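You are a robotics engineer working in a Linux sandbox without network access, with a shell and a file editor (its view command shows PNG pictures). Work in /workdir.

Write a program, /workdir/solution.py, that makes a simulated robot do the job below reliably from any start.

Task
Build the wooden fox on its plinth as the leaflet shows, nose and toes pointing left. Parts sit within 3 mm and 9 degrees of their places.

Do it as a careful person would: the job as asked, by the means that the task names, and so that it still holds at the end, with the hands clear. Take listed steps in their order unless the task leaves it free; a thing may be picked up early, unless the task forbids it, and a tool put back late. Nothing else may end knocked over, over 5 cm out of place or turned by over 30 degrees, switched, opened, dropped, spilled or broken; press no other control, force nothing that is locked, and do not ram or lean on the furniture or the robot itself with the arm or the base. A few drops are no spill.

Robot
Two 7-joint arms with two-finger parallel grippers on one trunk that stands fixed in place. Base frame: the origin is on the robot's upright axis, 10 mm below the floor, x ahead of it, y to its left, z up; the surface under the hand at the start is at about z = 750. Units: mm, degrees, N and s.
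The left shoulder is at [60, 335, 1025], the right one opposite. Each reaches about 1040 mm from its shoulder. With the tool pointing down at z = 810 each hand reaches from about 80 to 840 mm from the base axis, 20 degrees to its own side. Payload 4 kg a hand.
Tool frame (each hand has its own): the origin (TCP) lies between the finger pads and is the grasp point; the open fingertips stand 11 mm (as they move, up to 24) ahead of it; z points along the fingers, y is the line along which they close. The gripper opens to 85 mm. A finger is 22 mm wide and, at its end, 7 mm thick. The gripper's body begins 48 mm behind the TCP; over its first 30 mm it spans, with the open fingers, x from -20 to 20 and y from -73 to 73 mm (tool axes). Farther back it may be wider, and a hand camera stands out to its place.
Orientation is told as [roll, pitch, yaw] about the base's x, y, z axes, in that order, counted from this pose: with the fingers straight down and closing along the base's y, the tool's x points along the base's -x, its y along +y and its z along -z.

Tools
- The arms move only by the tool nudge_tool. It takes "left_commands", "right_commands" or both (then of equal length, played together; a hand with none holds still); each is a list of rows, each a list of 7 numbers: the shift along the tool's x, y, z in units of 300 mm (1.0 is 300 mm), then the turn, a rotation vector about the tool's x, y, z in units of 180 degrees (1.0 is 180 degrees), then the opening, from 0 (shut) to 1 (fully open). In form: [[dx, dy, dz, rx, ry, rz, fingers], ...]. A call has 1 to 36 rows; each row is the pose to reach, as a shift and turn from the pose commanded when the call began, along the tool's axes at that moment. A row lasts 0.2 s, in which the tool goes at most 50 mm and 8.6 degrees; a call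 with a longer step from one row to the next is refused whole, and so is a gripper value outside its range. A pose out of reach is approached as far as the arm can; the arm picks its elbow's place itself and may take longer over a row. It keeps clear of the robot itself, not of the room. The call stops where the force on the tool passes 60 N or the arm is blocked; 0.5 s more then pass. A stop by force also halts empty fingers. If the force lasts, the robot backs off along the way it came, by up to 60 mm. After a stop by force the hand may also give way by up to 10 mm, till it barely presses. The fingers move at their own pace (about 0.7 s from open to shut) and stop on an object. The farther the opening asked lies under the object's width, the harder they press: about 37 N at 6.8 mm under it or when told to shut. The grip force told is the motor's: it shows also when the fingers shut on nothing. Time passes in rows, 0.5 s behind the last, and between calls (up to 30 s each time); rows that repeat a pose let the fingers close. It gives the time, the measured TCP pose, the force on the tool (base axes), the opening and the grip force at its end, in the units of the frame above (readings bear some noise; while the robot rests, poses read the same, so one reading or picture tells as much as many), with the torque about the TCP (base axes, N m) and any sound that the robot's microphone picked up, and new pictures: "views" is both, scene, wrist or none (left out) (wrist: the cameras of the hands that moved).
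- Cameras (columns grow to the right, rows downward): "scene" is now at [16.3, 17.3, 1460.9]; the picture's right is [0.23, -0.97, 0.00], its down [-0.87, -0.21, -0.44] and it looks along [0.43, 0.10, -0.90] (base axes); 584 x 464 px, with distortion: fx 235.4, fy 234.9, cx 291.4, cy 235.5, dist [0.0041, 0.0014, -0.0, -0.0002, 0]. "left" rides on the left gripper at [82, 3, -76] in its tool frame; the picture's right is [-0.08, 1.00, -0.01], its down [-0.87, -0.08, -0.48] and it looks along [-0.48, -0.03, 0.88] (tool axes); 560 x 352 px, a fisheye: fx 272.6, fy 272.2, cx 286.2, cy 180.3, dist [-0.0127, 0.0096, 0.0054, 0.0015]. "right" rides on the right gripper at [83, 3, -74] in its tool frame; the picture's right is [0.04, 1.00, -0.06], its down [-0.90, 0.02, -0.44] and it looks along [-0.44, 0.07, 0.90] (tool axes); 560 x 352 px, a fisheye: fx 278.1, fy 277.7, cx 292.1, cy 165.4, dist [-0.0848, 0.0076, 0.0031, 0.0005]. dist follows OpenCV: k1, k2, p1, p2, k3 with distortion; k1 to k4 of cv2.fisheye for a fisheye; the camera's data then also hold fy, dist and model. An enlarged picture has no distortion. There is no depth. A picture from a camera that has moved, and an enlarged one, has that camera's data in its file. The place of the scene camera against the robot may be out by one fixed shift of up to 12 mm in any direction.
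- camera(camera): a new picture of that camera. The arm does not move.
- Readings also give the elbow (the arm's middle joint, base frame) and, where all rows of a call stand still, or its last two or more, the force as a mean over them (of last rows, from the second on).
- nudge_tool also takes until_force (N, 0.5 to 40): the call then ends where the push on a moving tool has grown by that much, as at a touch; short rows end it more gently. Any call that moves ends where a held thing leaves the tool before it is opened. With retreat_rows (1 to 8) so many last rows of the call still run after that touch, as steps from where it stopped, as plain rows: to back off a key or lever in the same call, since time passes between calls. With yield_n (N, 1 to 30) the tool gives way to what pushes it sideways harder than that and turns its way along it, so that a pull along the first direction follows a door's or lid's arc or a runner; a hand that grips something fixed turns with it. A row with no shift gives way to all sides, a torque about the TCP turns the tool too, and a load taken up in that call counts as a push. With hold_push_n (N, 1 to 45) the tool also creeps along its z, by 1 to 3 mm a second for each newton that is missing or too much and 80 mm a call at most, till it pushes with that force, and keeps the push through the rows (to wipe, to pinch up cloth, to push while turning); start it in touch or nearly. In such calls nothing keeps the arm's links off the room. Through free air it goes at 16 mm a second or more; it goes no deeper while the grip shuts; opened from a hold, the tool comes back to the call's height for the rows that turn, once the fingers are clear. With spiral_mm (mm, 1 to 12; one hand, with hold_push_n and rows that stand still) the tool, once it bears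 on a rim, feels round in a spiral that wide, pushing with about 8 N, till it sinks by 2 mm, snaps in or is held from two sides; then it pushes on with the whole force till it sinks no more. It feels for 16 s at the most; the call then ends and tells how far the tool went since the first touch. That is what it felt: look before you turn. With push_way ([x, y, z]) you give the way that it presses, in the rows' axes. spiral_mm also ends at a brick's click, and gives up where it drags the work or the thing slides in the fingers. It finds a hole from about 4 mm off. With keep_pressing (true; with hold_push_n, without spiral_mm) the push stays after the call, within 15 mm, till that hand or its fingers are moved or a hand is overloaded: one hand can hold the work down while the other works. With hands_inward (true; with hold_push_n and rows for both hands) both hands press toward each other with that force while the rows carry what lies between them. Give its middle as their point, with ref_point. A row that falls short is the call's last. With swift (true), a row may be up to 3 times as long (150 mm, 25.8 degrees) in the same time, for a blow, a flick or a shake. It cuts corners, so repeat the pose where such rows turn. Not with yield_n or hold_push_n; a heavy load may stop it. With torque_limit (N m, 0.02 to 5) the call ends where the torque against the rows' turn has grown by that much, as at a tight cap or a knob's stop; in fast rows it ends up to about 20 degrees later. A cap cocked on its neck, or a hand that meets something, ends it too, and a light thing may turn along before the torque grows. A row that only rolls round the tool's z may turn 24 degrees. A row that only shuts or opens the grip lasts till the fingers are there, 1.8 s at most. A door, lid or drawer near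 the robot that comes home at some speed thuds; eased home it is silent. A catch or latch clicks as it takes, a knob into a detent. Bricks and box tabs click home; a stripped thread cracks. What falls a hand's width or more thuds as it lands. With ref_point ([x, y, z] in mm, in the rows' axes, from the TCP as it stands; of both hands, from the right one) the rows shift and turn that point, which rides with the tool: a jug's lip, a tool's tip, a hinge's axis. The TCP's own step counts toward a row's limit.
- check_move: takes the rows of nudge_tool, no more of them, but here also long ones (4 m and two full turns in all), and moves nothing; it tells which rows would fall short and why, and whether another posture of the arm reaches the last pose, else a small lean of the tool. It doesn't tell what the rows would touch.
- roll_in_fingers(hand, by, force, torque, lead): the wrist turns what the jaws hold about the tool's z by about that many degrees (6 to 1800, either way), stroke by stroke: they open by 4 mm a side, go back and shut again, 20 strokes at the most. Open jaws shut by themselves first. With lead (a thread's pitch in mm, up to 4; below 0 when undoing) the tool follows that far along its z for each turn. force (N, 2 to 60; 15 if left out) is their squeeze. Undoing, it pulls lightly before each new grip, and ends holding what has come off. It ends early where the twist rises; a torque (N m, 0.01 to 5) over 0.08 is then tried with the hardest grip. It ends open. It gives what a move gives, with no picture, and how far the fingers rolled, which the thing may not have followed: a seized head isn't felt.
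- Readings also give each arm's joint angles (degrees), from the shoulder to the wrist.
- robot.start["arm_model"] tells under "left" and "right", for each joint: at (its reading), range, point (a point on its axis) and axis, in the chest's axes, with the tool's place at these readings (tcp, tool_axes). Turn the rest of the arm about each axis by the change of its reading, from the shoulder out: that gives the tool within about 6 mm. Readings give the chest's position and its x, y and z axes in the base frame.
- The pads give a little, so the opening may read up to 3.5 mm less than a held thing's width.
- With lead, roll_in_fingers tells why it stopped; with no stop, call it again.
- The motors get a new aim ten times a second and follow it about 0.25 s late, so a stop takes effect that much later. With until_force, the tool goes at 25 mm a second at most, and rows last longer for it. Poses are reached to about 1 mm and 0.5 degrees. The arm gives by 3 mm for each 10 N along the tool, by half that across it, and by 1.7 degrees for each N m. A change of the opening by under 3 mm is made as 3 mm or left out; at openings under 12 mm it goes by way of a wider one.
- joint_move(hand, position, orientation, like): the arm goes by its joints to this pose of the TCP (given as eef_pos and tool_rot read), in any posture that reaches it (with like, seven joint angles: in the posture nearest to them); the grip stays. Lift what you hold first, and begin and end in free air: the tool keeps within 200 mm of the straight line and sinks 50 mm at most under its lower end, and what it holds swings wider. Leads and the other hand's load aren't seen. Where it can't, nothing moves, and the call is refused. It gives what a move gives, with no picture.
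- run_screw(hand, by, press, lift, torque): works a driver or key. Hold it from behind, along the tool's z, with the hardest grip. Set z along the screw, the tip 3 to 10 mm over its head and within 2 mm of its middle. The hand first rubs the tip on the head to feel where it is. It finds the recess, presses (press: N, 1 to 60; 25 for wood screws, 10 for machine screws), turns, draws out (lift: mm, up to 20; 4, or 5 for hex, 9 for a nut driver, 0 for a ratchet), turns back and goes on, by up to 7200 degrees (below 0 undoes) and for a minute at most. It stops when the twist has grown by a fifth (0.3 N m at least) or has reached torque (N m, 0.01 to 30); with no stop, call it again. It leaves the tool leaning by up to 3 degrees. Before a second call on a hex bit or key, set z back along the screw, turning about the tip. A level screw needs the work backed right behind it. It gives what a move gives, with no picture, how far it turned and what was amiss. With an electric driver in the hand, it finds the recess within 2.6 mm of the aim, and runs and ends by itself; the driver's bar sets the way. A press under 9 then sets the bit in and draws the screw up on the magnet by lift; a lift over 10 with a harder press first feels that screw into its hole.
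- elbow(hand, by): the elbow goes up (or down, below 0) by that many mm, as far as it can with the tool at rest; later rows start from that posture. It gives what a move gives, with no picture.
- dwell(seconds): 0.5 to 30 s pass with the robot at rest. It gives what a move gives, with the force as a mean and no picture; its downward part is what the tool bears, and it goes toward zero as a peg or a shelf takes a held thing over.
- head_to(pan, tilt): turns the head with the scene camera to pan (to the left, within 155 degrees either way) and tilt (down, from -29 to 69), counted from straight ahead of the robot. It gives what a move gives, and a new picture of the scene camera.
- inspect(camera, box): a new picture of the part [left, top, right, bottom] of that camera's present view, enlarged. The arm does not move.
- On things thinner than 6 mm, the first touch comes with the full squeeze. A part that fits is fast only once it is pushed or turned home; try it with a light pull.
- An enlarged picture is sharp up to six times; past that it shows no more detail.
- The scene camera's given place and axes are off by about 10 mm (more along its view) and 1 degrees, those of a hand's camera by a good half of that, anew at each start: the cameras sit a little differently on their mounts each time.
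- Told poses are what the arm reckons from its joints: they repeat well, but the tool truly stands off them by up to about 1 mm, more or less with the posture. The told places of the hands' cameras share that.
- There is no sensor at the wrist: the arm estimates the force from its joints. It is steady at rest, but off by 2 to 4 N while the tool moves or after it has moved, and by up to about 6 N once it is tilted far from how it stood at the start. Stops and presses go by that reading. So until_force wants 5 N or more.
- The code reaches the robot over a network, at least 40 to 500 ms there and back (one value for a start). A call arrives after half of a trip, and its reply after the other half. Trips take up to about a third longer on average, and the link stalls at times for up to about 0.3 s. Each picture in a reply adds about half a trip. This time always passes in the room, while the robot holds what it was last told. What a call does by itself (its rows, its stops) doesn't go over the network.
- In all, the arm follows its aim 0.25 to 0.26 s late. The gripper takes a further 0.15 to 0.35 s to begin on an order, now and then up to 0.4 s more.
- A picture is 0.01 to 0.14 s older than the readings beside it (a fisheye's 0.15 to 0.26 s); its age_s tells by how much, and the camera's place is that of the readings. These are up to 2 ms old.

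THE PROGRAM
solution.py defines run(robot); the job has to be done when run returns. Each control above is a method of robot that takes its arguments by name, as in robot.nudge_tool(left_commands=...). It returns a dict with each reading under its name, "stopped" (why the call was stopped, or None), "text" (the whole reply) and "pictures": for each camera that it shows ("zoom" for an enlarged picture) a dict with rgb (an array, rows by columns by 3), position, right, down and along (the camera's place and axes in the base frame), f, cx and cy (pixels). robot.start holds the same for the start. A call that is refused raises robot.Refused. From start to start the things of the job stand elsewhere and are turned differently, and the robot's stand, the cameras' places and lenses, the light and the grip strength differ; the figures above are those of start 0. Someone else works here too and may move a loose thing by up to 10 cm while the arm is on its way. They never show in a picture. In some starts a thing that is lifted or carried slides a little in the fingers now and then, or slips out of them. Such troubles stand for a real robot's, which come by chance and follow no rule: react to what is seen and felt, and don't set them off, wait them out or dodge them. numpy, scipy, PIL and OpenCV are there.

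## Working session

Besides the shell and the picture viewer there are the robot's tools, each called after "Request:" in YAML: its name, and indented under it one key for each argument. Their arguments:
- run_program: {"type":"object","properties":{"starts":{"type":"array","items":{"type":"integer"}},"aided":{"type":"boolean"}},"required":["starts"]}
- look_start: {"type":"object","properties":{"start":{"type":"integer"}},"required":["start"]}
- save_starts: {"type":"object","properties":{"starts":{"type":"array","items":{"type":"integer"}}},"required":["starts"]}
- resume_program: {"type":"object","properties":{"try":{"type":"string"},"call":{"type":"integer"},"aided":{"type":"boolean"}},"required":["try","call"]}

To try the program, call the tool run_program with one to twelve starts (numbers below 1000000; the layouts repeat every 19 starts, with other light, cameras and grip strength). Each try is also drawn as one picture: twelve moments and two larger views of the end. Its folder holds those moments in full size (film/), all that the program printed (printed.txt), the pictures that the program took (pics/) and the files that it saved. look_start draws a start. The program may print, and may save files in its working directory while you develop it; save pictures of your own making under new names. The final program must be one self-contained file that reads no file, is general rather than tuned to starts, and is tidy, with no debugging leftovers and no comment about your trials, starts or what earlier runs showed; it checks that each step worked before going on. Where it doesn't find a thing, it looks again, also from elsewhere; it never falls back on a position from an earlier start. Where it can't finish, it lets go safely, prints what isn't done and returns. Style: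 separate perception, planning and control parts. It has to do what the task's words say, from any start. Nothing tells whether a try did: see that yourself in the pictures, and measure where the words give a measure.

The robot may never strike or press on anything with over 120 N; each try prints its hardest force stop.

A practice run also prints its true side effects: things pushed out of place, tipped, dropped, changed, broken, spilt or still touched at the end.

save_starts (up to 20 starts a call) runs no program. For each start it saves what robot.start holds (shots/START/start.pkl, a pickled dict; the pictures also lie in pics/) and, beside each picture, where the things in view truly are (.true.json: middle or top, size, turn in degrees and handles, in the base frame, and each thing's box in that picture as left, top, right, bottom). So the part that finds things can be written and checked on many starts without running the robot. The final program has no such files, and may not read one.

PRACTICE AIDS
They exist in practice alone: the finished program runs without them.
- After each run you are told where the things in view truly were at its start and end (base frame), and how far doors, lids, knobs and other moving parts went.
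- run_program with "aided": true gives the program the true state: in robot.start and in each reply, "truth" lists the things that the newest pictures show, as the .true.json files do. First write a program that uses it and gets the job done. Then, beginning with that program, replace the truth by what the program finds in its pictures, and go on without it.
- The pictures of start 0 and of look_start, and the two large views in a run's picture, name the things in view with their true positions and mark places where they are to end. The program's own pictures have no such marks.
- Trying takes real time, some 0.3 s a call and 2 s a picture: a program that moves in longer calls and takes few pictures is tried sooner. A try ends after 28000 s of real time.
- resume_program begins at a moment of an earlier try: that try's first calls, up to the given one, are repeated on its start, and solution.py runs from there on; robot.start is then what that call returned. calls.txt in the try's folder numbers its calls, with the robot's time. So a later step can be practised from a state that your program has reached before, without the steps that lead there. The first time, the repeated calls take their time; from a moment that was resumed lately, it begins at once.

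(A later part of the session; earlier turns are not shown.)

```bash
cd /workdir && ls runs | tail -15 && grep -c TROUBLE runs/031*/out.txt; grep TROUBLE runs/031*/out.txt | cut -c1-220
```

```text
029_start810011
030_start810000
030_start810005
031_start820006
031_start820007
031_start820008
031_start820009
031_start820010
031_start820011
031_start820012
031_start820013
031_start820015
031_start820016
031_start820018
031_start820022
runs/031_start820006/out.txt:0
runs/031_start820007/out.txt:0
runs/031_start820008/out.txt:0
runs/031_start820009/out.txt:0
runs/031_start820010/out.txt:2
runs/031_start820011/out.txt:2
runs/031_start820012/out.txt:1
runs/031_start820013/out.txt:0
runs/031_start820015/out.txt:0
runs/031_start820016/out.txt:0
runs/031_start820018/out.txt:1
runs/031_start820022/out.txt:1
runs/031_start820010/out.txt:[194 251 #105] TROUBLE the left arm did not get through: stopped in row 1 (left hand): the held thing left the tool; the commanded pose is now the measured one
runs/031_start820010/out.txt:[597 672 #338] TROUBLE the left arm did not get through: stopped in row 6 (left hand): the held thing left the tool; the commanded pose is now the measured one
runs/031_start820011/out.txt:[461 583 #340] TROUBLE the chest under it is not seen in its place
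runs/031_start820011/out.txt:[803 990 #573] TROUBLE the right arm did not get through: stopped in row 10 (right hand): the held thing left the tool; the commanded pose is now the measured one
runs/031_start820012/out.txt:[392 505 #271] TROUBLE the haunch is not where it was seen
runs/031_start820018/out.txt:[510 634 #361] TROUBLE the left arm did not get through: stopped in row 4 (left hand): the held thing left the tool; the commanded pose is now the measured one
runs/031_start820022/out.txt:[841 1051 #505] TROUBLE the tail has tipped
```

```bash
cd /workdir && cat tools/build.sh && tools/build.sh final && grep -c "dev hook" solution.py; awk 'length>120' solution.py | head; wc solution.py; wc src/*.py; python3 -m pyflakes solution.py 2>&1 | head
```

```text
#!/bin/bash
cd /workdir; cat src/*.py > solution.py; [ "$1" = final ] || cat tools/hook.py $1 >> solution.py; python3 -m py_compile solution.py && python3 -c "import solution" && wc -l solution.py
2066 solution.py
0
  2066  11726 102397 solution.py
    27    132    928 src/00_head.py
    73    192   1872 src/10_poses.py
   188   1228   9485 src/11_solids.py
   121    556   5270 src/20_views.py
   237   1369  12086 src/21_fitting.py
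   162   1078   9201 src/22_bench.py
   184   1161  10873 src/23_detect.py
    86    590   4680 src/30_kinematics.py
   426   2757  22002 src/31_planner.py
   201    969   9028 src/40_control.py
   361   1694  16972 src/50_job.py
  2066  11726 102397 total
python3.13: No module named pyflakes
```

```bash
cd /workdir && cat src/00_head.py src/10_poses.py src/11_solids.py src/20_views.py
```

```text
"""Builds the wooden fox on its plinth.

The file has five parts: geometry (the kit and the hand as solids), perception (pictures
to poses), planning (grasps, free places and paths), control (calls to the robot) and the
job, which takes the leaflet's steps in order and checks each one.

Lengths are in mm, angles in degrees and poses are 4 x 4 matrices in the base frame.
"""
from contextlib import suppress
from copy import copy
from dataclasses import dataclass
from functools import cached_property, lru_cache
from itertools import cycle, islice, product, takewhile, zip_longest

import cv2
import numpy as np
from numpy.linalg import inv, norm
from scipy.ndimage import maximum_filter1d
from scipy.optimize import least_squares
from scipy.spatial import ConvexHull
from scipy.spatial.distance import cdist
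from scipy.spatial.transform import Rotation


class Trouble(Exception):
    """Something did not go as planned."""


# ======================================================================================
# Geometry
# ======================================================================================

X, Y, Z = np.eye(3)
FINGERS_DOWN = np.diag([-1.0, 1.0, -1.0])


def pose(rotation=np.eye(3), position=(0, 0, 0)):
    matrix = np.eye(4)
    matrix[:3, :3] = rotation
    matrix[:3, 3] = position
    return matrix


def shift(offset):
    return pose(position=offset)


def unit(vectors):
    return vectors / np.maximum(norm(vectors, axis=-1, keepdims=True), 1e-12)


def turn(axis, degrees):
    return Rotation.from_rotvec(unit(axis) * degrees, degrees=True).as_matrix()


def angle_between(a, b):
    return np.degrees(np.arctan2(norm(np.cross(a, b)), a @ b))


def turn_between(a, b):
    """The smallest rotation that takes direction a to direction b."""
    axis = np.cross(a, b)
    return turn(axis if norm(axis) > 1e-9 else Y, angle_between(a, b))


def apply(matrix, points):
    return np.asarray(points) @ matrix[:3, :3].T + matrix[:3, 3]


def twist(six):
    """The pose given by a shift and a rotation vector."""
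    return pose(Rotation.from_rotvec(six[3:], degrees=True).as_matrix(), six[:3])


def untwist(matrix):
    return np.r_[matrix[:3, 3], Rotation.from_matrix(matrix[:3, :3]).as_rotvec(degrees=True)]


def gap(a, b):
    """Distance and angle between two poses."""
    six = untwist(inv(a) @ b)
    return norm(six[:3]), norm(six[3:])


def blend(a, b, share):
    return a @ twist(untwist(inv(a) @ b) * share)


def disc(centre, radius):
    angles = np.radians(np.arange(0, 360, 30))
    return centre + radius * np.c_[np.cos(angles), np.sin(angles), 0 * angles]


def pointing_down(tool):
    return turn_between(tool[:3, 2], -Z) @ tool[:3, :3]


def levelled(matrix):
    return pose(turn_between(matrix[:3, 2], Z) @ matrix[:3, :3], matrix[:3, 3])


ORANGE, WHITE, BLACK, WOOD, GREY, BLUE = range(6)


@dataclass
class Solid:
    """A convex body: its corners and its faces' planes, whose normals point outward."""
    corners: np.ndarray
    planes: np.ndarray

    @classmethod
    def around(cls, corners):
        corners = np.array(corners, float)
        return cls(corners, np.unique(ConvexHull(corners).equations.round(5), axis=0))

    def at(self, place):
        return Solid(apply(place, self.corners), self.planes @ inv(place))

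    def distance(self, points):
        """How far the points lie outside at least; below 0 inside."""
        return (points @ self.planes[:, :3].T + self.planes[:, 3]).max(axis=-1)

    def hides(self, points, eye):
        near = points @ self.planes[:, :3].T + self.planes[:, 3] + 0.1
        change = self.planes[:, :3] @ eye + self.planes[:, 3] + 0.1 - near
        crossing = -near / np.where(change == 0, 1e-12, change)
        enters = np.where(change < 0, crossing, 0).max(axis=1, initial=0)
        return enters < np.where(change >= 0, crossing, 1).min(axis=1, initial=1)


def block(xs, ys, zs):
    return [(x, y, z) for x in xs for y in ys for z in zs]


def ring(z, front, rear, half_width, cut, side_cut=None):
    """One side of a rectangular cross-section with cut corners."""
    narrow = half_width - (side_cut or cut)
    return [(front, narrow, z), (front + cut, half_width, z), (rear - cut, half_width, z), (rear, narrow, z)]


@dataclass
class Design:
    """A piece of the kit at its nominal size. The origin lies in the bottom face, amid the
    sockets; x points to the fox's tail and z up. Corners and tenons are mirrored in y."""
    corners: list
    tenons: tuple = ()
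    paint: object = lambda normal: ORANGE
    reversible: bool = False


TENON = block((-5.04, 5.04), (-3.54, 3.54), (0, 6)) + block((-3.62, 3.62), (-2.12, 2.12), (8,))

KIT = {
    "paw": Design(
        ring(0, -18, 7.9, 8, 3.1) + ring(24, -7.9, 7.9, 8, 2.1) + [(-18, 4.2, 7), (-14.9, 8, 6.7)],
        [(0, 0)], lambda normal: BLACK),
    "foreleg": Design(
        ring(0, -8.4, 8.4, 8, 2.2) + ring(28, -11, 11, 8.5, 2) + block((-11, 11), (4.5,), (16.5,)),
        [(0, 0)], reversible=True),
    "thigh": Design(
        ring(0, -9, 9, 8, 2.1) + ring(28, -17, 12.9, 8.5, 3) + [(-17.9, 4.5, 15.9)], [(0, 0)]),
    "chest": Design(
        ring(0, -17, 40.4, 26, 3) + ring(24, -24.9, 41.4, 24, 8.1) + block((-15, 27), (27,), (13,))
        + [(-29, 8, 13)], [(-10, 0), (24, 0)],
        lambda normal: WHITE if normal[0] < -0.5 or (normal[2] < 0 and normal[0] < 0.1) else ORANGE),
    "haunch": Design(
        ring(0, -36, 15, 26, 3.2) + ring(24, -37.5, 24, 24, 8) + block((-27.5, 16), (27,), (12.9,))
        + [(25.9, 10, 12.8)], [(-20, 0), (10, 0)]),
    "back": Design(
        ring(0, -33.9, 33.9, 22.9, 4) + ring(9.9, -33.9, 33.9, 21.9, 11.9, 8)
        + [(0, 9, 18), (-24, 0, 19), (24, 0, 19)], reversible=True),
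    "neck": Design(
        ring(0, -15, 16, 17, 5) + ring(24, -20, 12, 16, 5) + block((-9, 3), (18,), (12,))
        + [(-21, 4, 12)], [(-4, 0)], lambda normal: ORANGE if normal[0] > 0.2 else WHITE),
    "head": Design(
        ring(0, -17, 14, 16, 6) + ring(28, -13, 11.1, 22, 3) + block((-8, 9), (26,), (9, 18.9))
        + [(18, 0, 14.8), (-46.3, 1, 6.1), (-46.3, 1, 10.5), (-43.4, 3.2, 4.7), (-43.4, 3.2, 10.5)],
        [(-1, 13)],
        lambda normal: WHITE if normal[2] < (-0.03 if normal[0] > 0 else -0.3) else ORANGE),
    "ear": Design(
        ring(0, -8, 8, 8.5, 1.7) + ring(10.9, -8, 8, 8.5, 1.7, 4) + [(0, 0, 31.8)],
        paint=lambda normal: BLACK if normal[2] > 0.25 else ORANGE, reversible=True),
    "tail": Design(
        ring(0, -12.9, 14.1, 12, 4) + ring(40, -5, 25, 16, 6) + block((1, 12), (17,), (21.8,))
        + [(23, 5, 21.8)], [(10, 0)]),
    "tip": Design(
        ring(0, -14.9, 14.9, 15.9, 6) + [(-11, 5.2, 11.7), (-1.8, 15, 11.7), (7, 15, 11.7),
                                         (16, 5.2, 11.7), (12.1, 0, 39.3)], paint=lambda normal: WHITE),
}

PLINTH = Design(block((-48, 130.8), (39.7,), (0, 20)), [(0, 18), (80, 18)], lambda normal: GREY)


class Shape:
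    """A design at the size of this kit, with points along its edges and over its faces."""

    def __init__(self, name, design, scale=1.0):
        self.name, self.scale, self.reversible = name, scale, design.reversible
        side = np.array(design.corners, float)
        body = np.unique(np.vstack([side, side * [1, -1, 1]]), axis=0) * scale
        self.height = body[:, 2].max()
        feet = sorted({(x * scale, s * y * scale, self.height) for x, y in design.tenons for s in (1, -1)})
        self.solids = [Solid.around(body)] + [Solid.around(np.array(TENON) * scale + f) for f in feet]
        self.corners = np.vstack([solid.corners for solid in self.solids])
        paints = [design.paint] + [lambda normal: WOOD] * len(feet)
        hulls = [ConvexHull(solid.corners) for solid in self.solids]
        self.centre = self._centre_of_mass(hulls[0])
        self.radius = norm(self.corners - self.centre, axis=1).max()
        self._sample_edges(hulls, paints)
        self._sample_faces(hulls, paints)
        self.skin = np.vstack([self.corners, self.edge_points, self.face_points])
        self.rests = self._resting_turns()

    @staticmethod
    def _centre_of_mass(hull):
        inside = hull.points.mean(axis=0)
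        triangles = hull.points[hull.simplices] - inside
        return inside + np.average(triangles.sum(axis=1) / 4, axis=0, weights=abs(np.linalg.det(triangles)))

    def _sample_edges(self, hulls, paints):
        self.spacing = np.clip(self.radius / 20, 1.0, 2.5)
        points, normals, colours = [], [], []
        for hull, paint in zip(hulls, paints):
            for face, corner in np.argwhere(hull.neighbors > np.arange(len(hull.neighbors))[:, None]):
                pair = hull.equations[[face, hull.neighbors[face, corner]], :3]
                a, b = hull.points[np.delete(hull.simplices[face], corner)]
                count = int(norm(b - a) / self.spacing) if angle_between(*pair) > 2 else 0
                points += [a + (b - a) * (k + 0.5) / count for k in range(count)]
                normals += [pair] * count
                colours += [[paint(pair[0]), paint(pair[1])]] * count
        self.edge_points, self.edge_normals, self.edge_paints = map(np.array, (points, normals, colours))

    def _sample_faces(self, hulls, paints, count=720):
        triangles = np.vstack([hull.points[hull.simplices] for hull in hulls])
        normals = np.vstack([hull.equations[:, :3] for hull in hulls])
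        colours = np.array([paint(n) for hull, paint in zip(hulls, paints) for n in hull.equations[:, :3]])
        areas = norm(np.cross(triangles[:, 1] - triangles[:, 0], triangles[:, 2] - triangles[:, 0]), axis=1) / 2
        chance = np.random.default_rng(0)
        faces = chance.choice(len(areas), 8 * count, p=areas / areas.sum())
        points = np.einsum("ij,ijk->ik", chance.dirichlet((1, 1, 1), len(faces)), triangles[faces])
        # Farthest-point order: every leading part of the list covers the surface evenly.
        chosen, nearest = [], np.full(len(points), np.inf)
        for _ in range(count):
            chosen.append(nearest.argmax())
            nearest = np.minimum(nearest, ((points - points[chosen[-1]]) ** 2).sum(axis=1))
        self.face_points = points[chosen]
        self.face_normals, self.face_paints = normals[faces[chosen]], colours[faces[chosen]]
        self.area = areas.sum()

    def _resting_turns(self):
        """One rotation for each face on which the piece can rest, the upright one first."""
        hull = Solid.around(self.corners)
        downs = [-Z]
        for normal, depth in zip(hull.planes[:, :3], hull.planes @ np.r_[self.centre, 1]):
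            stable = hull.distance(self.centre - depth * normal) < 1e-3
            if stable and min(angle_between(normal, down) for down in downs) > 8:
                downs.append(normal)
        return [turn_between(down, -Z) for down in downs]


def fingertip(width):
    """How far the fingertips stand ahead of the TCP at this opening."""
    return np.interp(width, (0, 15, 25, 40, 55, 70, 85), (23.5, 23.8, 23.6, 22, 19.4, 15.7, 10.4))


@lru_cache(maxsize=None)
def hand_solids(width):
    """The hand in the tool frame: pads, finger backs, links, palm, camera and wrist."""
    tip, half = fingertip(width), width / 2
    pad = (block((-11, 11), (half, half + 7), (tip - 40, tip - 4))
           + block((-9.7, 9.7), (half, half + 7), (tip - 1.3,)) + block((-7, 7), (half, half + 7), (tip,)))
    back = (block((-8, 8), (half + 5, half + 13), (tip - 40, tip - 10))
            + block((-8, 8), (half + 5, half + 11), (tip - 5,)))
    link = (block((-13, 13), (half, half + 15), (tip - 38,))
            + block((-20, 20), (half / 2, half + 32), (tip - 54,)) + block((-20, 20), (0, 73), (-50, -80)))
    fingers = [np.array(piece) * [1, side, 1] for piece in (pad, back, link) for side in (1, -1)]
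    palm = block((-40, 40), (-50, 50), (-150, -78)) + block((-57,), (-27, 27), (-122, -68))
    camera = block((40, 108), (-25, 25), (-115, -58))
    wrist = block((-50, 50), (-50, 50), (-360, -140)) + block((80,), (-48, 48), (-190, -135))
    return [Solid.around(corners) for corners in fingers + [palm, camera, wrist]]


PAD_CORNERS = 2 * len(hand_solids(0)[0].corners)


def hand_corners(tool, opening):
    return apply(tool, np.vstack([solid.corners for solid in hand_solids(round(opening))]))


# ======================================================================================
# Perception
# ======================================================================================

def ramp(values, low, high):
    return np.clip((values - low) / (high - low), 0, 1)


def warmth(rgb):
    return np.log((rgb[..., 0] + 6.0) / (rgb[..., 2] + 6.0))


def told_frame(picture):
    axes = np.array([picture["right"], picture["down"], picture["along"]]).T
    return pose(Rotation.from_matrix(axes).as_matrix(), picture["position"])


class Camera:
    """What is known of one camera: its lens, the error of its told pose and its colour cast."""

    def __init__(self, name, picture):
        self.name, self.lens = name, picture
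        self.correction = np.eye(4)
        self.board_warmth, self.table_warmth, self.board_value = -0.3, 0.3, 0

    def box_around(self, points):
        """The box of the whole picture that holds these points of the camera's frame, or None."""
        lens = self.lens
        matrix = np.array([[lens["f"], 0, lens["cx"]], [0, lens.get("fy", lens["f"]), lens["cy"]], [0, 0, 1]])
        model = cv2.fisheye if lens.get("model") == "fisheye" else cv2
        points = np.maximum(points, [-np.inf, -np.inf, 1])[:, None]
        distortion = np.array(lens.get("dist", np.zeros(4)), float)
        pixels = model.projectPoints(points, np.zeros(3), np.zeros(3), matrix, distortion)[0][:, 0]
        low = np.maximum(pixels.min(axis=0), 0).astype(int)
        high = np.minimum(pixels.max(axis=0), lens["rgb"].shape[1::-1]).astype(int)
        return low.tolist() + high.tolist() if (high - low).min() > 24 else None


class View:
    """A picture without distortion, and the solids of the robot that may stand in it."""

    def __init__(self, picture, camera, covers=()):
        self.camera, self.covers = camera, list(covers)
        self.told = told_frame(picture)
        self.focal = picture["f"]
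        self.middle = np.array([picture["cx"], picture["cy"]]) - 0.5
        self.rgb = cv2.GaussianBlur(picture["rgb"].astype(np.float32), (0, 0), 0.6)
        self.size = np.array(self.rgb.shape[1::-1])

    @property
    def frame(self):
        return self.told @ self.camera.correction

    @property
    def eye(self):
        return self.frame[:3, 3]

    def project(self, points):
        local = apply(inv(self.frame), points)
        return local[..., :2] / np.maximum(local[..., 2:], 1) * self.focal + self.middle

    def on_plane(self, pixels, height):
        """Where the lines of sight through these pixels meet a level plane."""
        rays = (np.asarray(pixels) - self.middle) / self.focal @ self.frame[:3, :2].T + self.frame[:3, 2]
        return self.eye + rays * (height - self.eye[2]) / np.minimum(rays[..., 2:], -1e-3)

    def pixel_size(self, point):
        return max(apply(inv(self.frame), point)[2], 1) / self.focal

    def inside(self, pixels, border=2):
        return ((pixels > border) & (pixels < self.size - 1 - border)).all(axis=-1)

    def silhouette(self, solids):
        mask = np.zeros(self.rgb.shape[:2], np.uint8)
        for solid in solids:
            pixels = self.project(solid.corners).clip(-2e4, 2e4).round().astype(np.int32)
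            cv2.fillConvexPoly(mask, cv2.convexHull(pixels), 1)
        return mask

    @cached_property
    def smooth(self):
        return cv2.GaussianBlur(self.rgb, (0, 0), 0.8)

    @cached_property
    def light(self):
        """For each pixel, the logarithm of its brightness against that of the bench."""
        value = self.smooth.max(axis=2)
        return np.log((value + 6) / (max(np.percentile(value[::4, ::4], 75), 0.9 * self.camera.board_value) + 6))

    @cached_property
    def paints(self):
        """For each pixel, how well it agrees with each paint, from 0 to 1."""
        smooth, light = self.smooth, self.light
        board, table = self.camera.board_warmth, self.camera.table_warmth
        tone = (warmth(smooth) - board) / (table - board)
        heat = warmth(smooth) - table
        black = ramp(light, -0.6, -1.0) * ramp(heat, 0.55, 0.2)
        orange = ramp(heat, 0.35, 0.65) * ramp(light, -2.3, -1.8)
        white = ramp(tone, 0.2, 0.35) * ramp(tone, 0.94, 0.82) * ramp(light, -0.9, -0.55)
        white = np.maximum(white, ramp(smooth.min(axis=2), 225, 245))
        wood = ramp(tone, 0.75, 1.0) * ramp(heat, 1.0, 0.6) * (1 - black)
        grey = ramp(tone, 0.9, 0.7) * np.maximum(ramp(tone, 0.1, 0.25), ramp(light, -0.3, -0.6))
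        return np.dstack([orange, white, black, wood, grey, ramp(tone, 0.5, 0.2)]).astype(np.float32)

    def repainted(self, paint, least):
        """The view with its pixels agreeing with this paint by at least so much."""
        view = copy(self)
        view.paints = self.paints.copy()
        view.paints[..., paint] = np.maximum(self.paints[..., paint], least)
        return view

    @cached_property
    def lenient(self):
        """The view for things that are known to be there: warm or dim light does not rule white out."""
        return self.repainted(WHITE, 1 - self.paints[..., [ORANGE, BLUE, BLACK]] @ [1, 1, 0.5])


def sample(image, pixels):
    return cv2.remap(image, pixels.astype(np.float32), None, cv2.INTER_LINEAR, borderMode=cv2.BORDER_REPLICATE)
```

```bash
cd /workdir && cat src/21_fitting.py src/22_bench.py
```

```text
@dataclass(eq=False)
class Thing:
    """A shape at a pose. The covariance is that of a twist in its own frame. The rest tells, from
    0 to 1, how well the last picture bore out its edges and its paint, and how much of it showed."""
    shape: Shape
    pose: np.ndarray
    covariance: np.ndarray = None
    edges: float = 0.0
    paint: float = 0.0
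    seen: float = 0.0

    @property
    def match(self):
        return self.edges * ramp(self.paint, 0.1, 0.75)

    @property
    def centre(self):
        return apply(self.pose, self.shape.centre)

    @property
    def corners(self):
        return apply(self.pose, self.shape.corners)

    @property
    def solids(self):
        return [solid.at(self.pose) for solid in self.shape.solids]

    @property
    def tilt(self):
        return angle_between(self.pose[:3, 2], Z)

    @property
    def rest(self):
        """That one of the shape's resting turns to which it is nearest."""
        return max(self.shape.rests, key=lambda rest: rest[2] @ self.pose[2, :3])

    def moved(self, motion):
        return Thing(self.shape, motion @ self.pose, self.covariance)

    def surroundings(self, margin):
        return (self.corners[:, None] + margin * np.vstack([np.eye(3), -np.eye(3)])).reshape(-1, 3)

    def spread(self, shifts, turns, axes=np.eye(3)):
        """The covariance for errors along and about the given axes, through the centre."""
        local = self.pose[:3, :3].T @ axes
        lever = np.radians(np.cross(self.shape.centre, local.T).T)
        change = np.block([[local, lever], [np.zeros((3, 3)), local]])
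        change = change * np.r_[np.broadcast_to(shifts, 3), np.broadcast_to(turns, 3)]
        return change @ change.T

    def unsure(self, shifts, turns, axes=np.eye(3)):
        return Thing(self.shape, self.pose, self.spread(shifts, turns, axes))


def solids_of(things):
    return [solid for thing in things for solid in thing.solids]


def assembly(base, riders):
    """The base and the things on it as one thing."""
    things = [thing.moved(inv(base.pose)) for thing in (base, *riders)]
    whole = copy(base.shape)
    whole.solids = solids_of(things)
    whole.corners = np.vstack([thing.corners for thing in things])
    whole.edge_points = np.vstack([apply(thing.pose, thing.shape.edge_points) for thing in things])[::2]
    whole.edge_normals = np.vstack([thing.shape.edge_normals @ thing.pose[:3, :3].T for thing in things])[::2]
    whole.edge_paints = np.vstack([thing.shape.edge_paints for thing in things])[::2]
    whole.face_points = np.vstack([apply(thing.pose, thing.shape.face_points) for thing in things])[::4]
    whole.face_normals = np.vstack([thing.shape.face_normals @ thing.pose[:3, :3].T for thing in things])[::4]
    whole.face_paints = np.hstack([thing.shape.face_paints for thing in things])[::4]
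    return Thing(whole, base.pose)


def in_the_way(solids, thing, eye):
    """Those solids that may stand between the eye and the thing."""
    line, found = thing.centre - eye, []
    for solid in solids:
        middle = solid.corners.mean(axis=0)
        share = np.clip((middle - eye) @ line / (line @ line), 0, 1)
        if norm(middle - eye - share * line) < norm(solid.corners - middle, axis=1).max() + thing.shape.radius:
            found.append(solid)
    return found


def unhidden(points, solids, eye):
    clear = np.ones(len(points), bool)
    for solid in solids:
        clear &= ~solid.hides(points, eye)
    return clear


class Outline:
    """The points of a thing's edges that a view shows, with the paints on their two sides."""

    def __init__(self, view, thing, covers):
        shape, eye = thing.shape, view.eye
        sight = unit(apply(inv(thing.pose), eye) - shape.edge_points)
        facing = np.einsum("ijk,ik->ij", shape.edge_normals, sight)
        rim = (facing.min(axis=1) <= 0) & (facing.max(axis=1) > 0)
        strong = rim | (shape.edge_paints[:, 0] != shape.edge_paints[:, 1])
        along = np.cross(shape.edge_normals[:, 0], shape.edge_normals[:, 1])
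        shading = np.where(shape.edge_paints[:, 0] == BLACK, 0.3, 0.7) * ramp(norm(along, axis=1), 0.25, 0.8)
        weight = np.where(strong, 1, shading)
        points = apply(thing.pose, shape.edge_points)
        kept = np.flatnonzero((rim | (facing.min(axis=1) > 0.15)) & (weight > 0))
        kept = kept[unhidden(points[kept], thing.solids, eye)]
        whole = weight[kept].sum()
        kept = kept[view.inside(view.project(points[kept]))]
        kept = kept[unhidden(points[kept], covers, eye)]

        front = facing[kept].argmax(axis=1)
        self.weight, self.rim, self.strong = weight[kept], rim[kept], strong[kept]
        self.seen = self.weight.sum() / max(whole, 1)
        self.inner, self.outer = shape.edge_paints[kept, front], shape.edge_paints[kept, 1 - front]
        self.pixels = view.project(points[kept])
        to_camera = inv(view.frame) @ thing.pose
        local = apply(to_camera, shape.edge_points[kept])
        across = np.cross(local, along[kept] @ to_camera[:3, :3].T) * (1 - 2 * front)[:, None]
        across /= norm(across[:, :2], axis=1, keepdims=True)
        self.normals = across[:, :2]
        gain = across @ to_camera[:3, :3] * view.focal / local[:, 2:]
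        self.jacobian = np.hstack([gain, np.radians(np.cross(shape.edge_points[kept], gain))])

    def candidates(self, view, reach, most=5):
        """The likeliest colour steps across each edge point: offsets in pixels, contrasts, scores."""
        steps = np.arange(-reach - 2, reach + 3, dtype=np.float32)
        normals = self.normals.astype(np.float32)[:, None]
        grid = self.pixels.astype(np.float32)[:, None] + normals * steps[:, None]
        aside = normals[..., ::-1] * np.float32([1.5, -1.5])
        profile = sum(sample(view.rgb, grid + side * aside) for side in (-1, 0, 1)) / 3
        difference = profile[:, 2:] - profile[:, :-2]
        change = np.sqrt(np.einsum("ijk,ijk->ij", difference, difference))
        before, peak, after = change[:, :-2], change[:, 1:-1], change[:, 2:]
        offsets = steps[2:-2] + (0.5 * (before - after) / np.minimum(before - 2 * peak + after, -1e-6)).clip(-1, 1)
        is_peak = (peak >= before) & (peak > after) & (peak > 0.3 * cv2.dilate(peak, np.ones((1, 7))))
        brightness = np.maximum(profile[:, 2:-2, 0], profile[:, 2:-2, 2]) + 30
        contrast = is_peak * np.maximum(peak - 3 * np.percentile(change[::4], 25), 0) / brightness
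        tints, rows = sample(view.paints, grid), np.arange(len(grid))
        inner = tints[rows, :-4, self.inner]
        outer = np.where(self.rim[:, None], 1 - tints[rows, 4:, self.inner], tints[rows, 4:, self.outer])
        scores = (contrast / (contrast + 0.08) * (0.1 + 0.9 * inner) * (0.35 + 0.65 * outer)) ** 2
        best = np.argpartition(-scores, most, axis=1)[:, :most]
        return [table[rows[:, None], best] for table in (offsets, contrast, scores)]


def paint_agreement(view, thing, covers):
    """The share of the thing's visible surface that shows the paint that it should have."""
    shape = thing.shape
    points = apply(thing.pose, shape.face_points)
    facing = np.einsum("ij,ij->i", shape.face_normals @ thing.pose[:3, :3].T, unit(view.eye - points))
    pixels = view.project(points)
    kept = np.flatnonzero((facing > 0) & view.inside(pixels))
    kept = kept[unhidden(points[kept], thing.solids + covers, view.eye)]
    columns, rows = pixels[kept].round().astype(int).T
    return view.paints[rows, columns, shape.face_paints[kept]] @ facing[kept] / max(facing[kept].sum(), 1)


GOOD_MATCH, LEAST_MATCH = 0.72, 0.55
TRIAL_STEPS = 1.2 * np.random.default_rng(0).standard_normal((400, 6))


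def fit(view, guess, others=()):
    """Moves the guess, within its covariance, till its edges lie on those of the picture."""
    covers = in_the_way(view.covers + solids_of(others), guess, view.eye)
    thing, outline = Thing(guess.shape, guess.pose), Outline(view, guess, covers)
    unseen = Thing(guess.shape, guess.pose, guess.covariance)
    if len(outline.weight) < 12:
        return unseen
    noise = np.hypot(0.1 / view.pixel_size(guess.centre), 0.3)
    doubt = np.sqrt(np.einsum("ij,jk,ik->i", outline.jacobian, guess.covariance, outline.jacobian).mean())
    prior, widest = inv(guess.covariance), np.clip(0.5 * doubt, 3 * noise, 25)
    for width in np.geomspace(widest, 2.5 * noise, 4):
        offsets, contrast, scores = outline.candidates(view, int(max(6, 5 * width)))
        weight = outline.weight * np.where(outline.strong, 1, 2.5 * noise / width) * guess.shape.spacing / 5
        moved, step = untwist(inv(guess.pose) @ thing.pose), np.zeros(6)
        if width == widest:
            trials = TRIAL_STEPS @ np.linalg.cholesky(guess.covariance).T
            misses = (offsets[::3] - (trials @ outline.jacobian[::3].T)[..., None].astype(np.float32)) / width
            step = trials[((np.sqrt(scores[::3]) / (1 + 2 * misses ** 2)).max(axis=2) @ weight[::3]).argmax()]
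        for narrowed in width * np.array([1, 0.9, 0.8, 0.7]):
            nearness = np.exp(-((offsets - (outline.jacobian @ step)[:, None]) / narrowed) ** 2 / 2)
            total = (scores * nearness).sum(axis=1) + 1e-12
            trust = weight * total / (total + 0.04) / max(noise, 0.3 * narrowed) ** 2
            information = prior + outline.jacobian.T @ (outline.jacobian * trust[:, None])
            pull = outline.jacobian.T @ (trust * (scores * nearness * offsets).sum(axis=1) / total)
            step = np.linalg.solve(information, pull - prior @ moved)
        thing.edges = np.average((ramp(contrast, 0, 0.04) * nearness).max(axis=1), weights=outline.weight)
        thing.pose = thing.pose @ twist(step)
        outline = Outline(view, thing, covers)
        if len(outline.weight) < 12:
            return unseen
    thing.covariance, thing.seen = inv(information), outline.seen
    thing.paint = paint_agreement(view, thing, covers)
    return thing


def search(view, guess, others=(), tries=8, enough=0.8):
    """The best of several fits, begun at poses scattered round the guess and round the best so far."""
    def refit(place, covariance):
        rough = fit(view, Thing(guess.shape, place, covariance), others)
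        fine = fit(view, Thing(guess.shape, rough.pose, covariance / 9), others)
        return max(rough, fine, key=lambda thing: thing.match)

    best = refit(guess.pose, guess.covariance)
    for count, step in enumerate(TRIAL_STEPS[:tries] @ np.linalg.cholesky(guess.covariance).T):
        if best.match > enough:
            break
        start, share = (guess, 0.7) if count % 2 else (best, 0.3)
        trial = refit(start.pose @ twist(share * step), share ** 2 * guess.covariance)
        best = max(best, trial, key=lambda thing: thing.match)
    return best


def locate(view, expected, others=(), shifts=2.5, turns=5, axes=np.eye(3)):
    """Finds a thing near its expected pose and weighs the two; None if it is not there.

    A clear sighting that the expected pose cannot account for stands alone: the thing has moved.
    """
    view = view.lenient
    thing = max((fit(view, Thing(expected.shape, expected.pose, factor * expected.covariance), others)
                 for factor in (6, 1)), key=lambda near: near.edges)
    if thing.edges < 0.8:
        far = search(view, expected.unsure(shifts, turns, axes), others, tries=6)
        thing = far if far.edges > max(thing.edges + 0.05, LEAST_MATCH) else thing
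    if thing.edges < 0.45 or thing.paint < 0.15 or thing.seen < 0.1:
        return None
    sight = turn_between(Z, thing.centre - view.eye)
    weakness = max(0.7 / thing.edges, 1) ** 4
    thing.covariance = weakness * (thing.covariance + thing.spread((0.15, 0.15, 0.7), 0.6, sight))
    miss = untwist(inv(expected.pose) @ thing.pose)
    sureness = inv(expected.covariance + thing.covariance)
    if miss @ sureness @ miss > 25:
        return thing if thing.edges > LEAST_MATCH else None
    gain = expected.covariance @ sureness
    thing.pose, thing.covariance = expected.pose @ twist(gain @ miss), gain @ thing.covariance
    return thing

class Bench:
    """The blue board, the plinth on it and the free table round it. Its frame lies in the
    middle of the board's top, with x pointing away from the robot."""

    ROUGH_HEIGHT = 750
    THICKNESS = 9
    CELL = 3

    def __init__(self, view, plinth=None):
        self.height = plinth.pose[2, 3] if plinth else self.ROUGH_HEIGHT
        self.frame = shift([550, 0, self.height])
        cells, rgb = self._from_above(view)
        tone, value = warmth(rgb), rgb.max(axis=2)
        central = (abs(cells[..., :2]) < (170, 300)).all(axis=2)
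        lit = value > 0.4 * np.median(value[central])
        board = np.percentile(tone[central & lit], 25)
        blue = ((tone < board + 0.17) & lit).astype(np.uint8)
        _, labels = cv2.connectedComponents(cv2.morphologyEx(blue, cv2.MORPH_OPEN, np.ones((5, 5))))
        largest = np.bincount(labels[central], minlength=2)[1:].argmax() + 1
        if (labels == largest).sum() * self.CELL ** 2 < 1e5:
            raise Trouble("the board is not in view")
        middle, size, angle = cv2.minAreaRect(cells[labels == largest][:, :2].astype(np.float32))
        self.frame = self.frame @ pose(turn(Z, (angle + 45) % 90 - 45), [*middle, 0])
        self.half = np.sort(size) / 2

        cells, rgb = self._from_above(view)
        tone = warmth(rgb)
        beyond = (abs(cells[..., :2]) - self.half).max(axis=2)
        border = (beyond > 8) & (beyond < 35)
        board, table = np.median(tone[beyond < 0]), np.median(tone[border])
        view.camera.board_warmth, view.camera.table_warmth = board, table
        self.low = -self.half - (self._table_beyond(view, -X, 25), self._table_beyond(view, -Y, 170))
        self.high = self.half + (self._table_beyond(view, X, 60), self._table_beyond(view, Y, 170))
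        self.plinth = plinth or self._darkest_patch(view, Shape("plinth", PLINTH))

    def _from_above(self, view):
        xs, ys = np.mgrid[-450:451:self.CELL, -750:751:self.CELL]
        cells = np.dstack([xs, ys, np.zeros(xs.shape)])
        return cells, sample(view.rgb, view.project(apply(self.frame, cells)))

    def _table_beyond(self, view, outward, least):
        """How far the bare table runs on from one side of the board, up to its edge or the leaflet."""
        half, along = np.r_[self.half, 0], np.cross(Z, outward)
        distances = np.arange(least - 14, 280, self.CELL)
        cells = (outward * (half + distances[:, None, None]) + along * half * np.linspace(-1, 1, 100)[:, None]
                 - self.THICKNESS * Z)
        colours = np.log(sample(view.rgb, view.project(apply(self.frame, cells))) + 6)
        ended = np.maximum.accumulate(abs(colours[3:] - colours[:-3]).max(axis=2) > 0.16).mean(axis=1) > 0.3
        return max(least, distances[2:][np.r_[ended, True].argmax()])

    def beyond_board(self, points):
        """How far the points lie beyond the board's edge, seen from above; below 0 on it."""
        return (abs(apply(inv(self.frame), points)[..., :2]) - self.half).max(axis=-1)

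    def beyond_table(self, points):
        local = apply(inv(self.frame), points)[..., :2]
        return np.maximum(local - self.high, self.low - local).max(axis=-1)

    def ground(self, points, margin=0):
        """The height of the table, board or plinth under the points, the last two wider by the margin."""
        slab = self.plinth.shape
        local = apply(inv(self.plinth.pose), points) * [1, 1, 0] + Z
        return (self.height - self.THICKNESS * (self.beyond_board(points) > margin)
                + slab.height * (slab.solids[0].distance(local) < margin))

    def drawn_in(self, tool, opening=85, margin=5):
        """The pose shifted till the hand is over the table or in front of it, clear of walls and leaflet."""
        corners = hand_corners(inv(self.frame) @ tool, opening)[:, :2]
        inward = (np.maximum(self.low + margin - corners.min(axis=0), 0) * (0, 1)
                  - np.maximum(corners.max(axis=0) - self.high + margin, 0))
        return shift(self.frame[:3, :2] @ inward) @ tool

    def grid(self, rows, columns):
        """The middles of so many like cells of the table, in the bench's frame."""
        shares = [((row + 0.5) / rows, (column + 0.5) / columns) for column in range(columns) for row in range(rows)]
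        return np.c_[self.low + (self.high - self.low) * shares, np.zeros(len(shares))]

    def plinth_guesses(self, view):
        return [self.plinth, self._darkest_patch(view, self.plinth.shape)]

    def _darkest_patch(self, view, shape):
        """A rough pose of the plinth: the plinth-sized patch of the board that is darkest."""
        cells, rgb = self._from_above(view)
        value = rgb.max(axis=2)
        on_board = (abs(cells[..., :2]) < self.half).all(axis=2) & view.inside(view.project(apply(self.frame, cells)))
        light = value / np.percentile(value[on_board], 60)
        dark = ramp(light, 0.9, 0.7) * ramp(light, 0.25, 0.35) * on_board * (warmth(rgb) < view.camera.table_warmth)
        share = cv2.blur(dark, (200 // self.CELL, 100 // self.CELL))
        middle = apply(self.frame, cells[share >= 0.95 * share.max()].mean(axis=0))
        middle = view.on_plane(view.project(middle), self.height + 8)
        return Thing(shape, pose(self.frame[:3, :3] @ turn(Z, -90), middle) @ shift(-shape.centre))

    def adopt_colours(self, view, scene):
        """Sets the colour cast of the view's camera by the board in it and the table round that.
        If too little of the table shows, the two differ as they do for the scene camera."""
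        pixels = np.argwhere(view.silhouette(view.covers) == 0)[::29, ::-1]
        colours, places = view.rgb[pixels[:, 1], pixels[:, 0]], view.on_plane(pixels, self.height)
        board = colours[self.beyond_board(places) < -20]
        table = colours[(abs(self.beyond_board(places) - 35) < 20) & (self.beyond_table(places) < 0)]
        camera = view.camera
        camera.board_value = np.median(board.max(axis=1))
        camera.board_warmth = np.percentile(warmth(board), 30)
        camera.table_warmth = camera.board_warmth + scene.table_warmth - scene.board_warmth
        if len(table) > 100:
            camera.table_warmth = max(np.median(warmth(table)), camera.table_warmth)


def sight_plinth(view, guesses):
    """The bare plinth near one of the rough guesses, or None."""
    fits = [search(view, guess.unsure((10, 10, 14), (1.5, 1.5, 3)), tries=12, enough=0.9) for guess in guesses]
    return max((plinth for plinth in fits if plinth.match > LEAST_MATCH and plinth.seen > 0.4),
               key=lambda plinth: plinth.match, default=None)


def sight_fox(view, fox, guesses, others):
    """The plinth with what is built on it, as one thing, near one of the guesses; or None."""
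    fits = [locate(view, Thing(fox.shape, guess.pose).unsure((1, 1, 0.6), (0.2, 0.2, 0.6)), others,
                   (7, 7, 1), (0.3, 0.3, 3)) for guess in guesses]
    return max((seen for seen in fits if seen and seen.seen > 0.3 and seen.paint > 0.7),
               key=lambda seen: seen.edges * seen.paint, default=None)


def calibrate(sightings, touches):
    """Returns the plinth at its true pose and size, and sets the cameras' corrections.

    A sighting is a view and the pose, in its camera's frame, of a plinth of nominal size.
    The touches tell, by camera, at what height that camera's hand felt the plinth's top.
    """
    cameras = list({view.camera: None for view, _ in sightings})
    rough = levelled(sightings[-1][0].told @ sightings[-1][1])
    top = np.array([np.mean(PLINTH.corners, axis=0)[0], 0, np.max(PLINTH.corners, axis=0)[2]])

    def unpack(values):
        errors = dict(zip(cameras, values[5:].reshape(-1, 9)))
        return rough @ twist(np.r_[values[:3], 0, 0, values[3]]), 1 + values[4] / 100, errors

    def residuals(values):
        place, scale, errors = unpack(values)
        terms = [[(place[2, 3] - Bench.ROUGH_HEIGHT) / 10, values[4] / 8]]
        # Each camera sits askew on its mount (six values) and its carrier reckons a little off (three).
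        terms += [error / [8, 8, 12, 1, 1, 1, 0.7, 0.7, 0.5] for error in errors.values()]
        for view, seen in sightings:
            error = errors[view.camera]
            expected = inv(shift(error[6:]) @ view.told @ twist(error[:6])) @ place
            far = norm(seen[:3, 3]) / 1000
            miss = apply(seen, top) * scale - apply(expected, top * scale)
            terms += [miss / (0.3 + np.array([1, 1, 6]) * far ** 2),
                      untwist(inv(expected) @ seen)[3:] / [far, far, 0.2]]
        terms += [[(height + errors[camera][8] - place[2, 3] - top[2] * scale) / 0.2]
                  for camera, height in touches.items()]
        return np.concatenate(terms)

    values = least_squares(residuals, np.zeros(5 + 9 * len(cameras)), method="lm", ftol=1e-4).x
    result = least_squares(residuals, values, loss="soft_l1", f_scale=2, ftol=1e-4)
    if abs(result.fun).mean() > 3:
        raise Trouble("the views of the plinth do not agree")
    place, scale, errors = unpack(result.x)
    for camera, error in errors.items():
        camera.correction = twist(error[:6])
    return Thing(Shape("plinth", PLINTH, scale), place)
```

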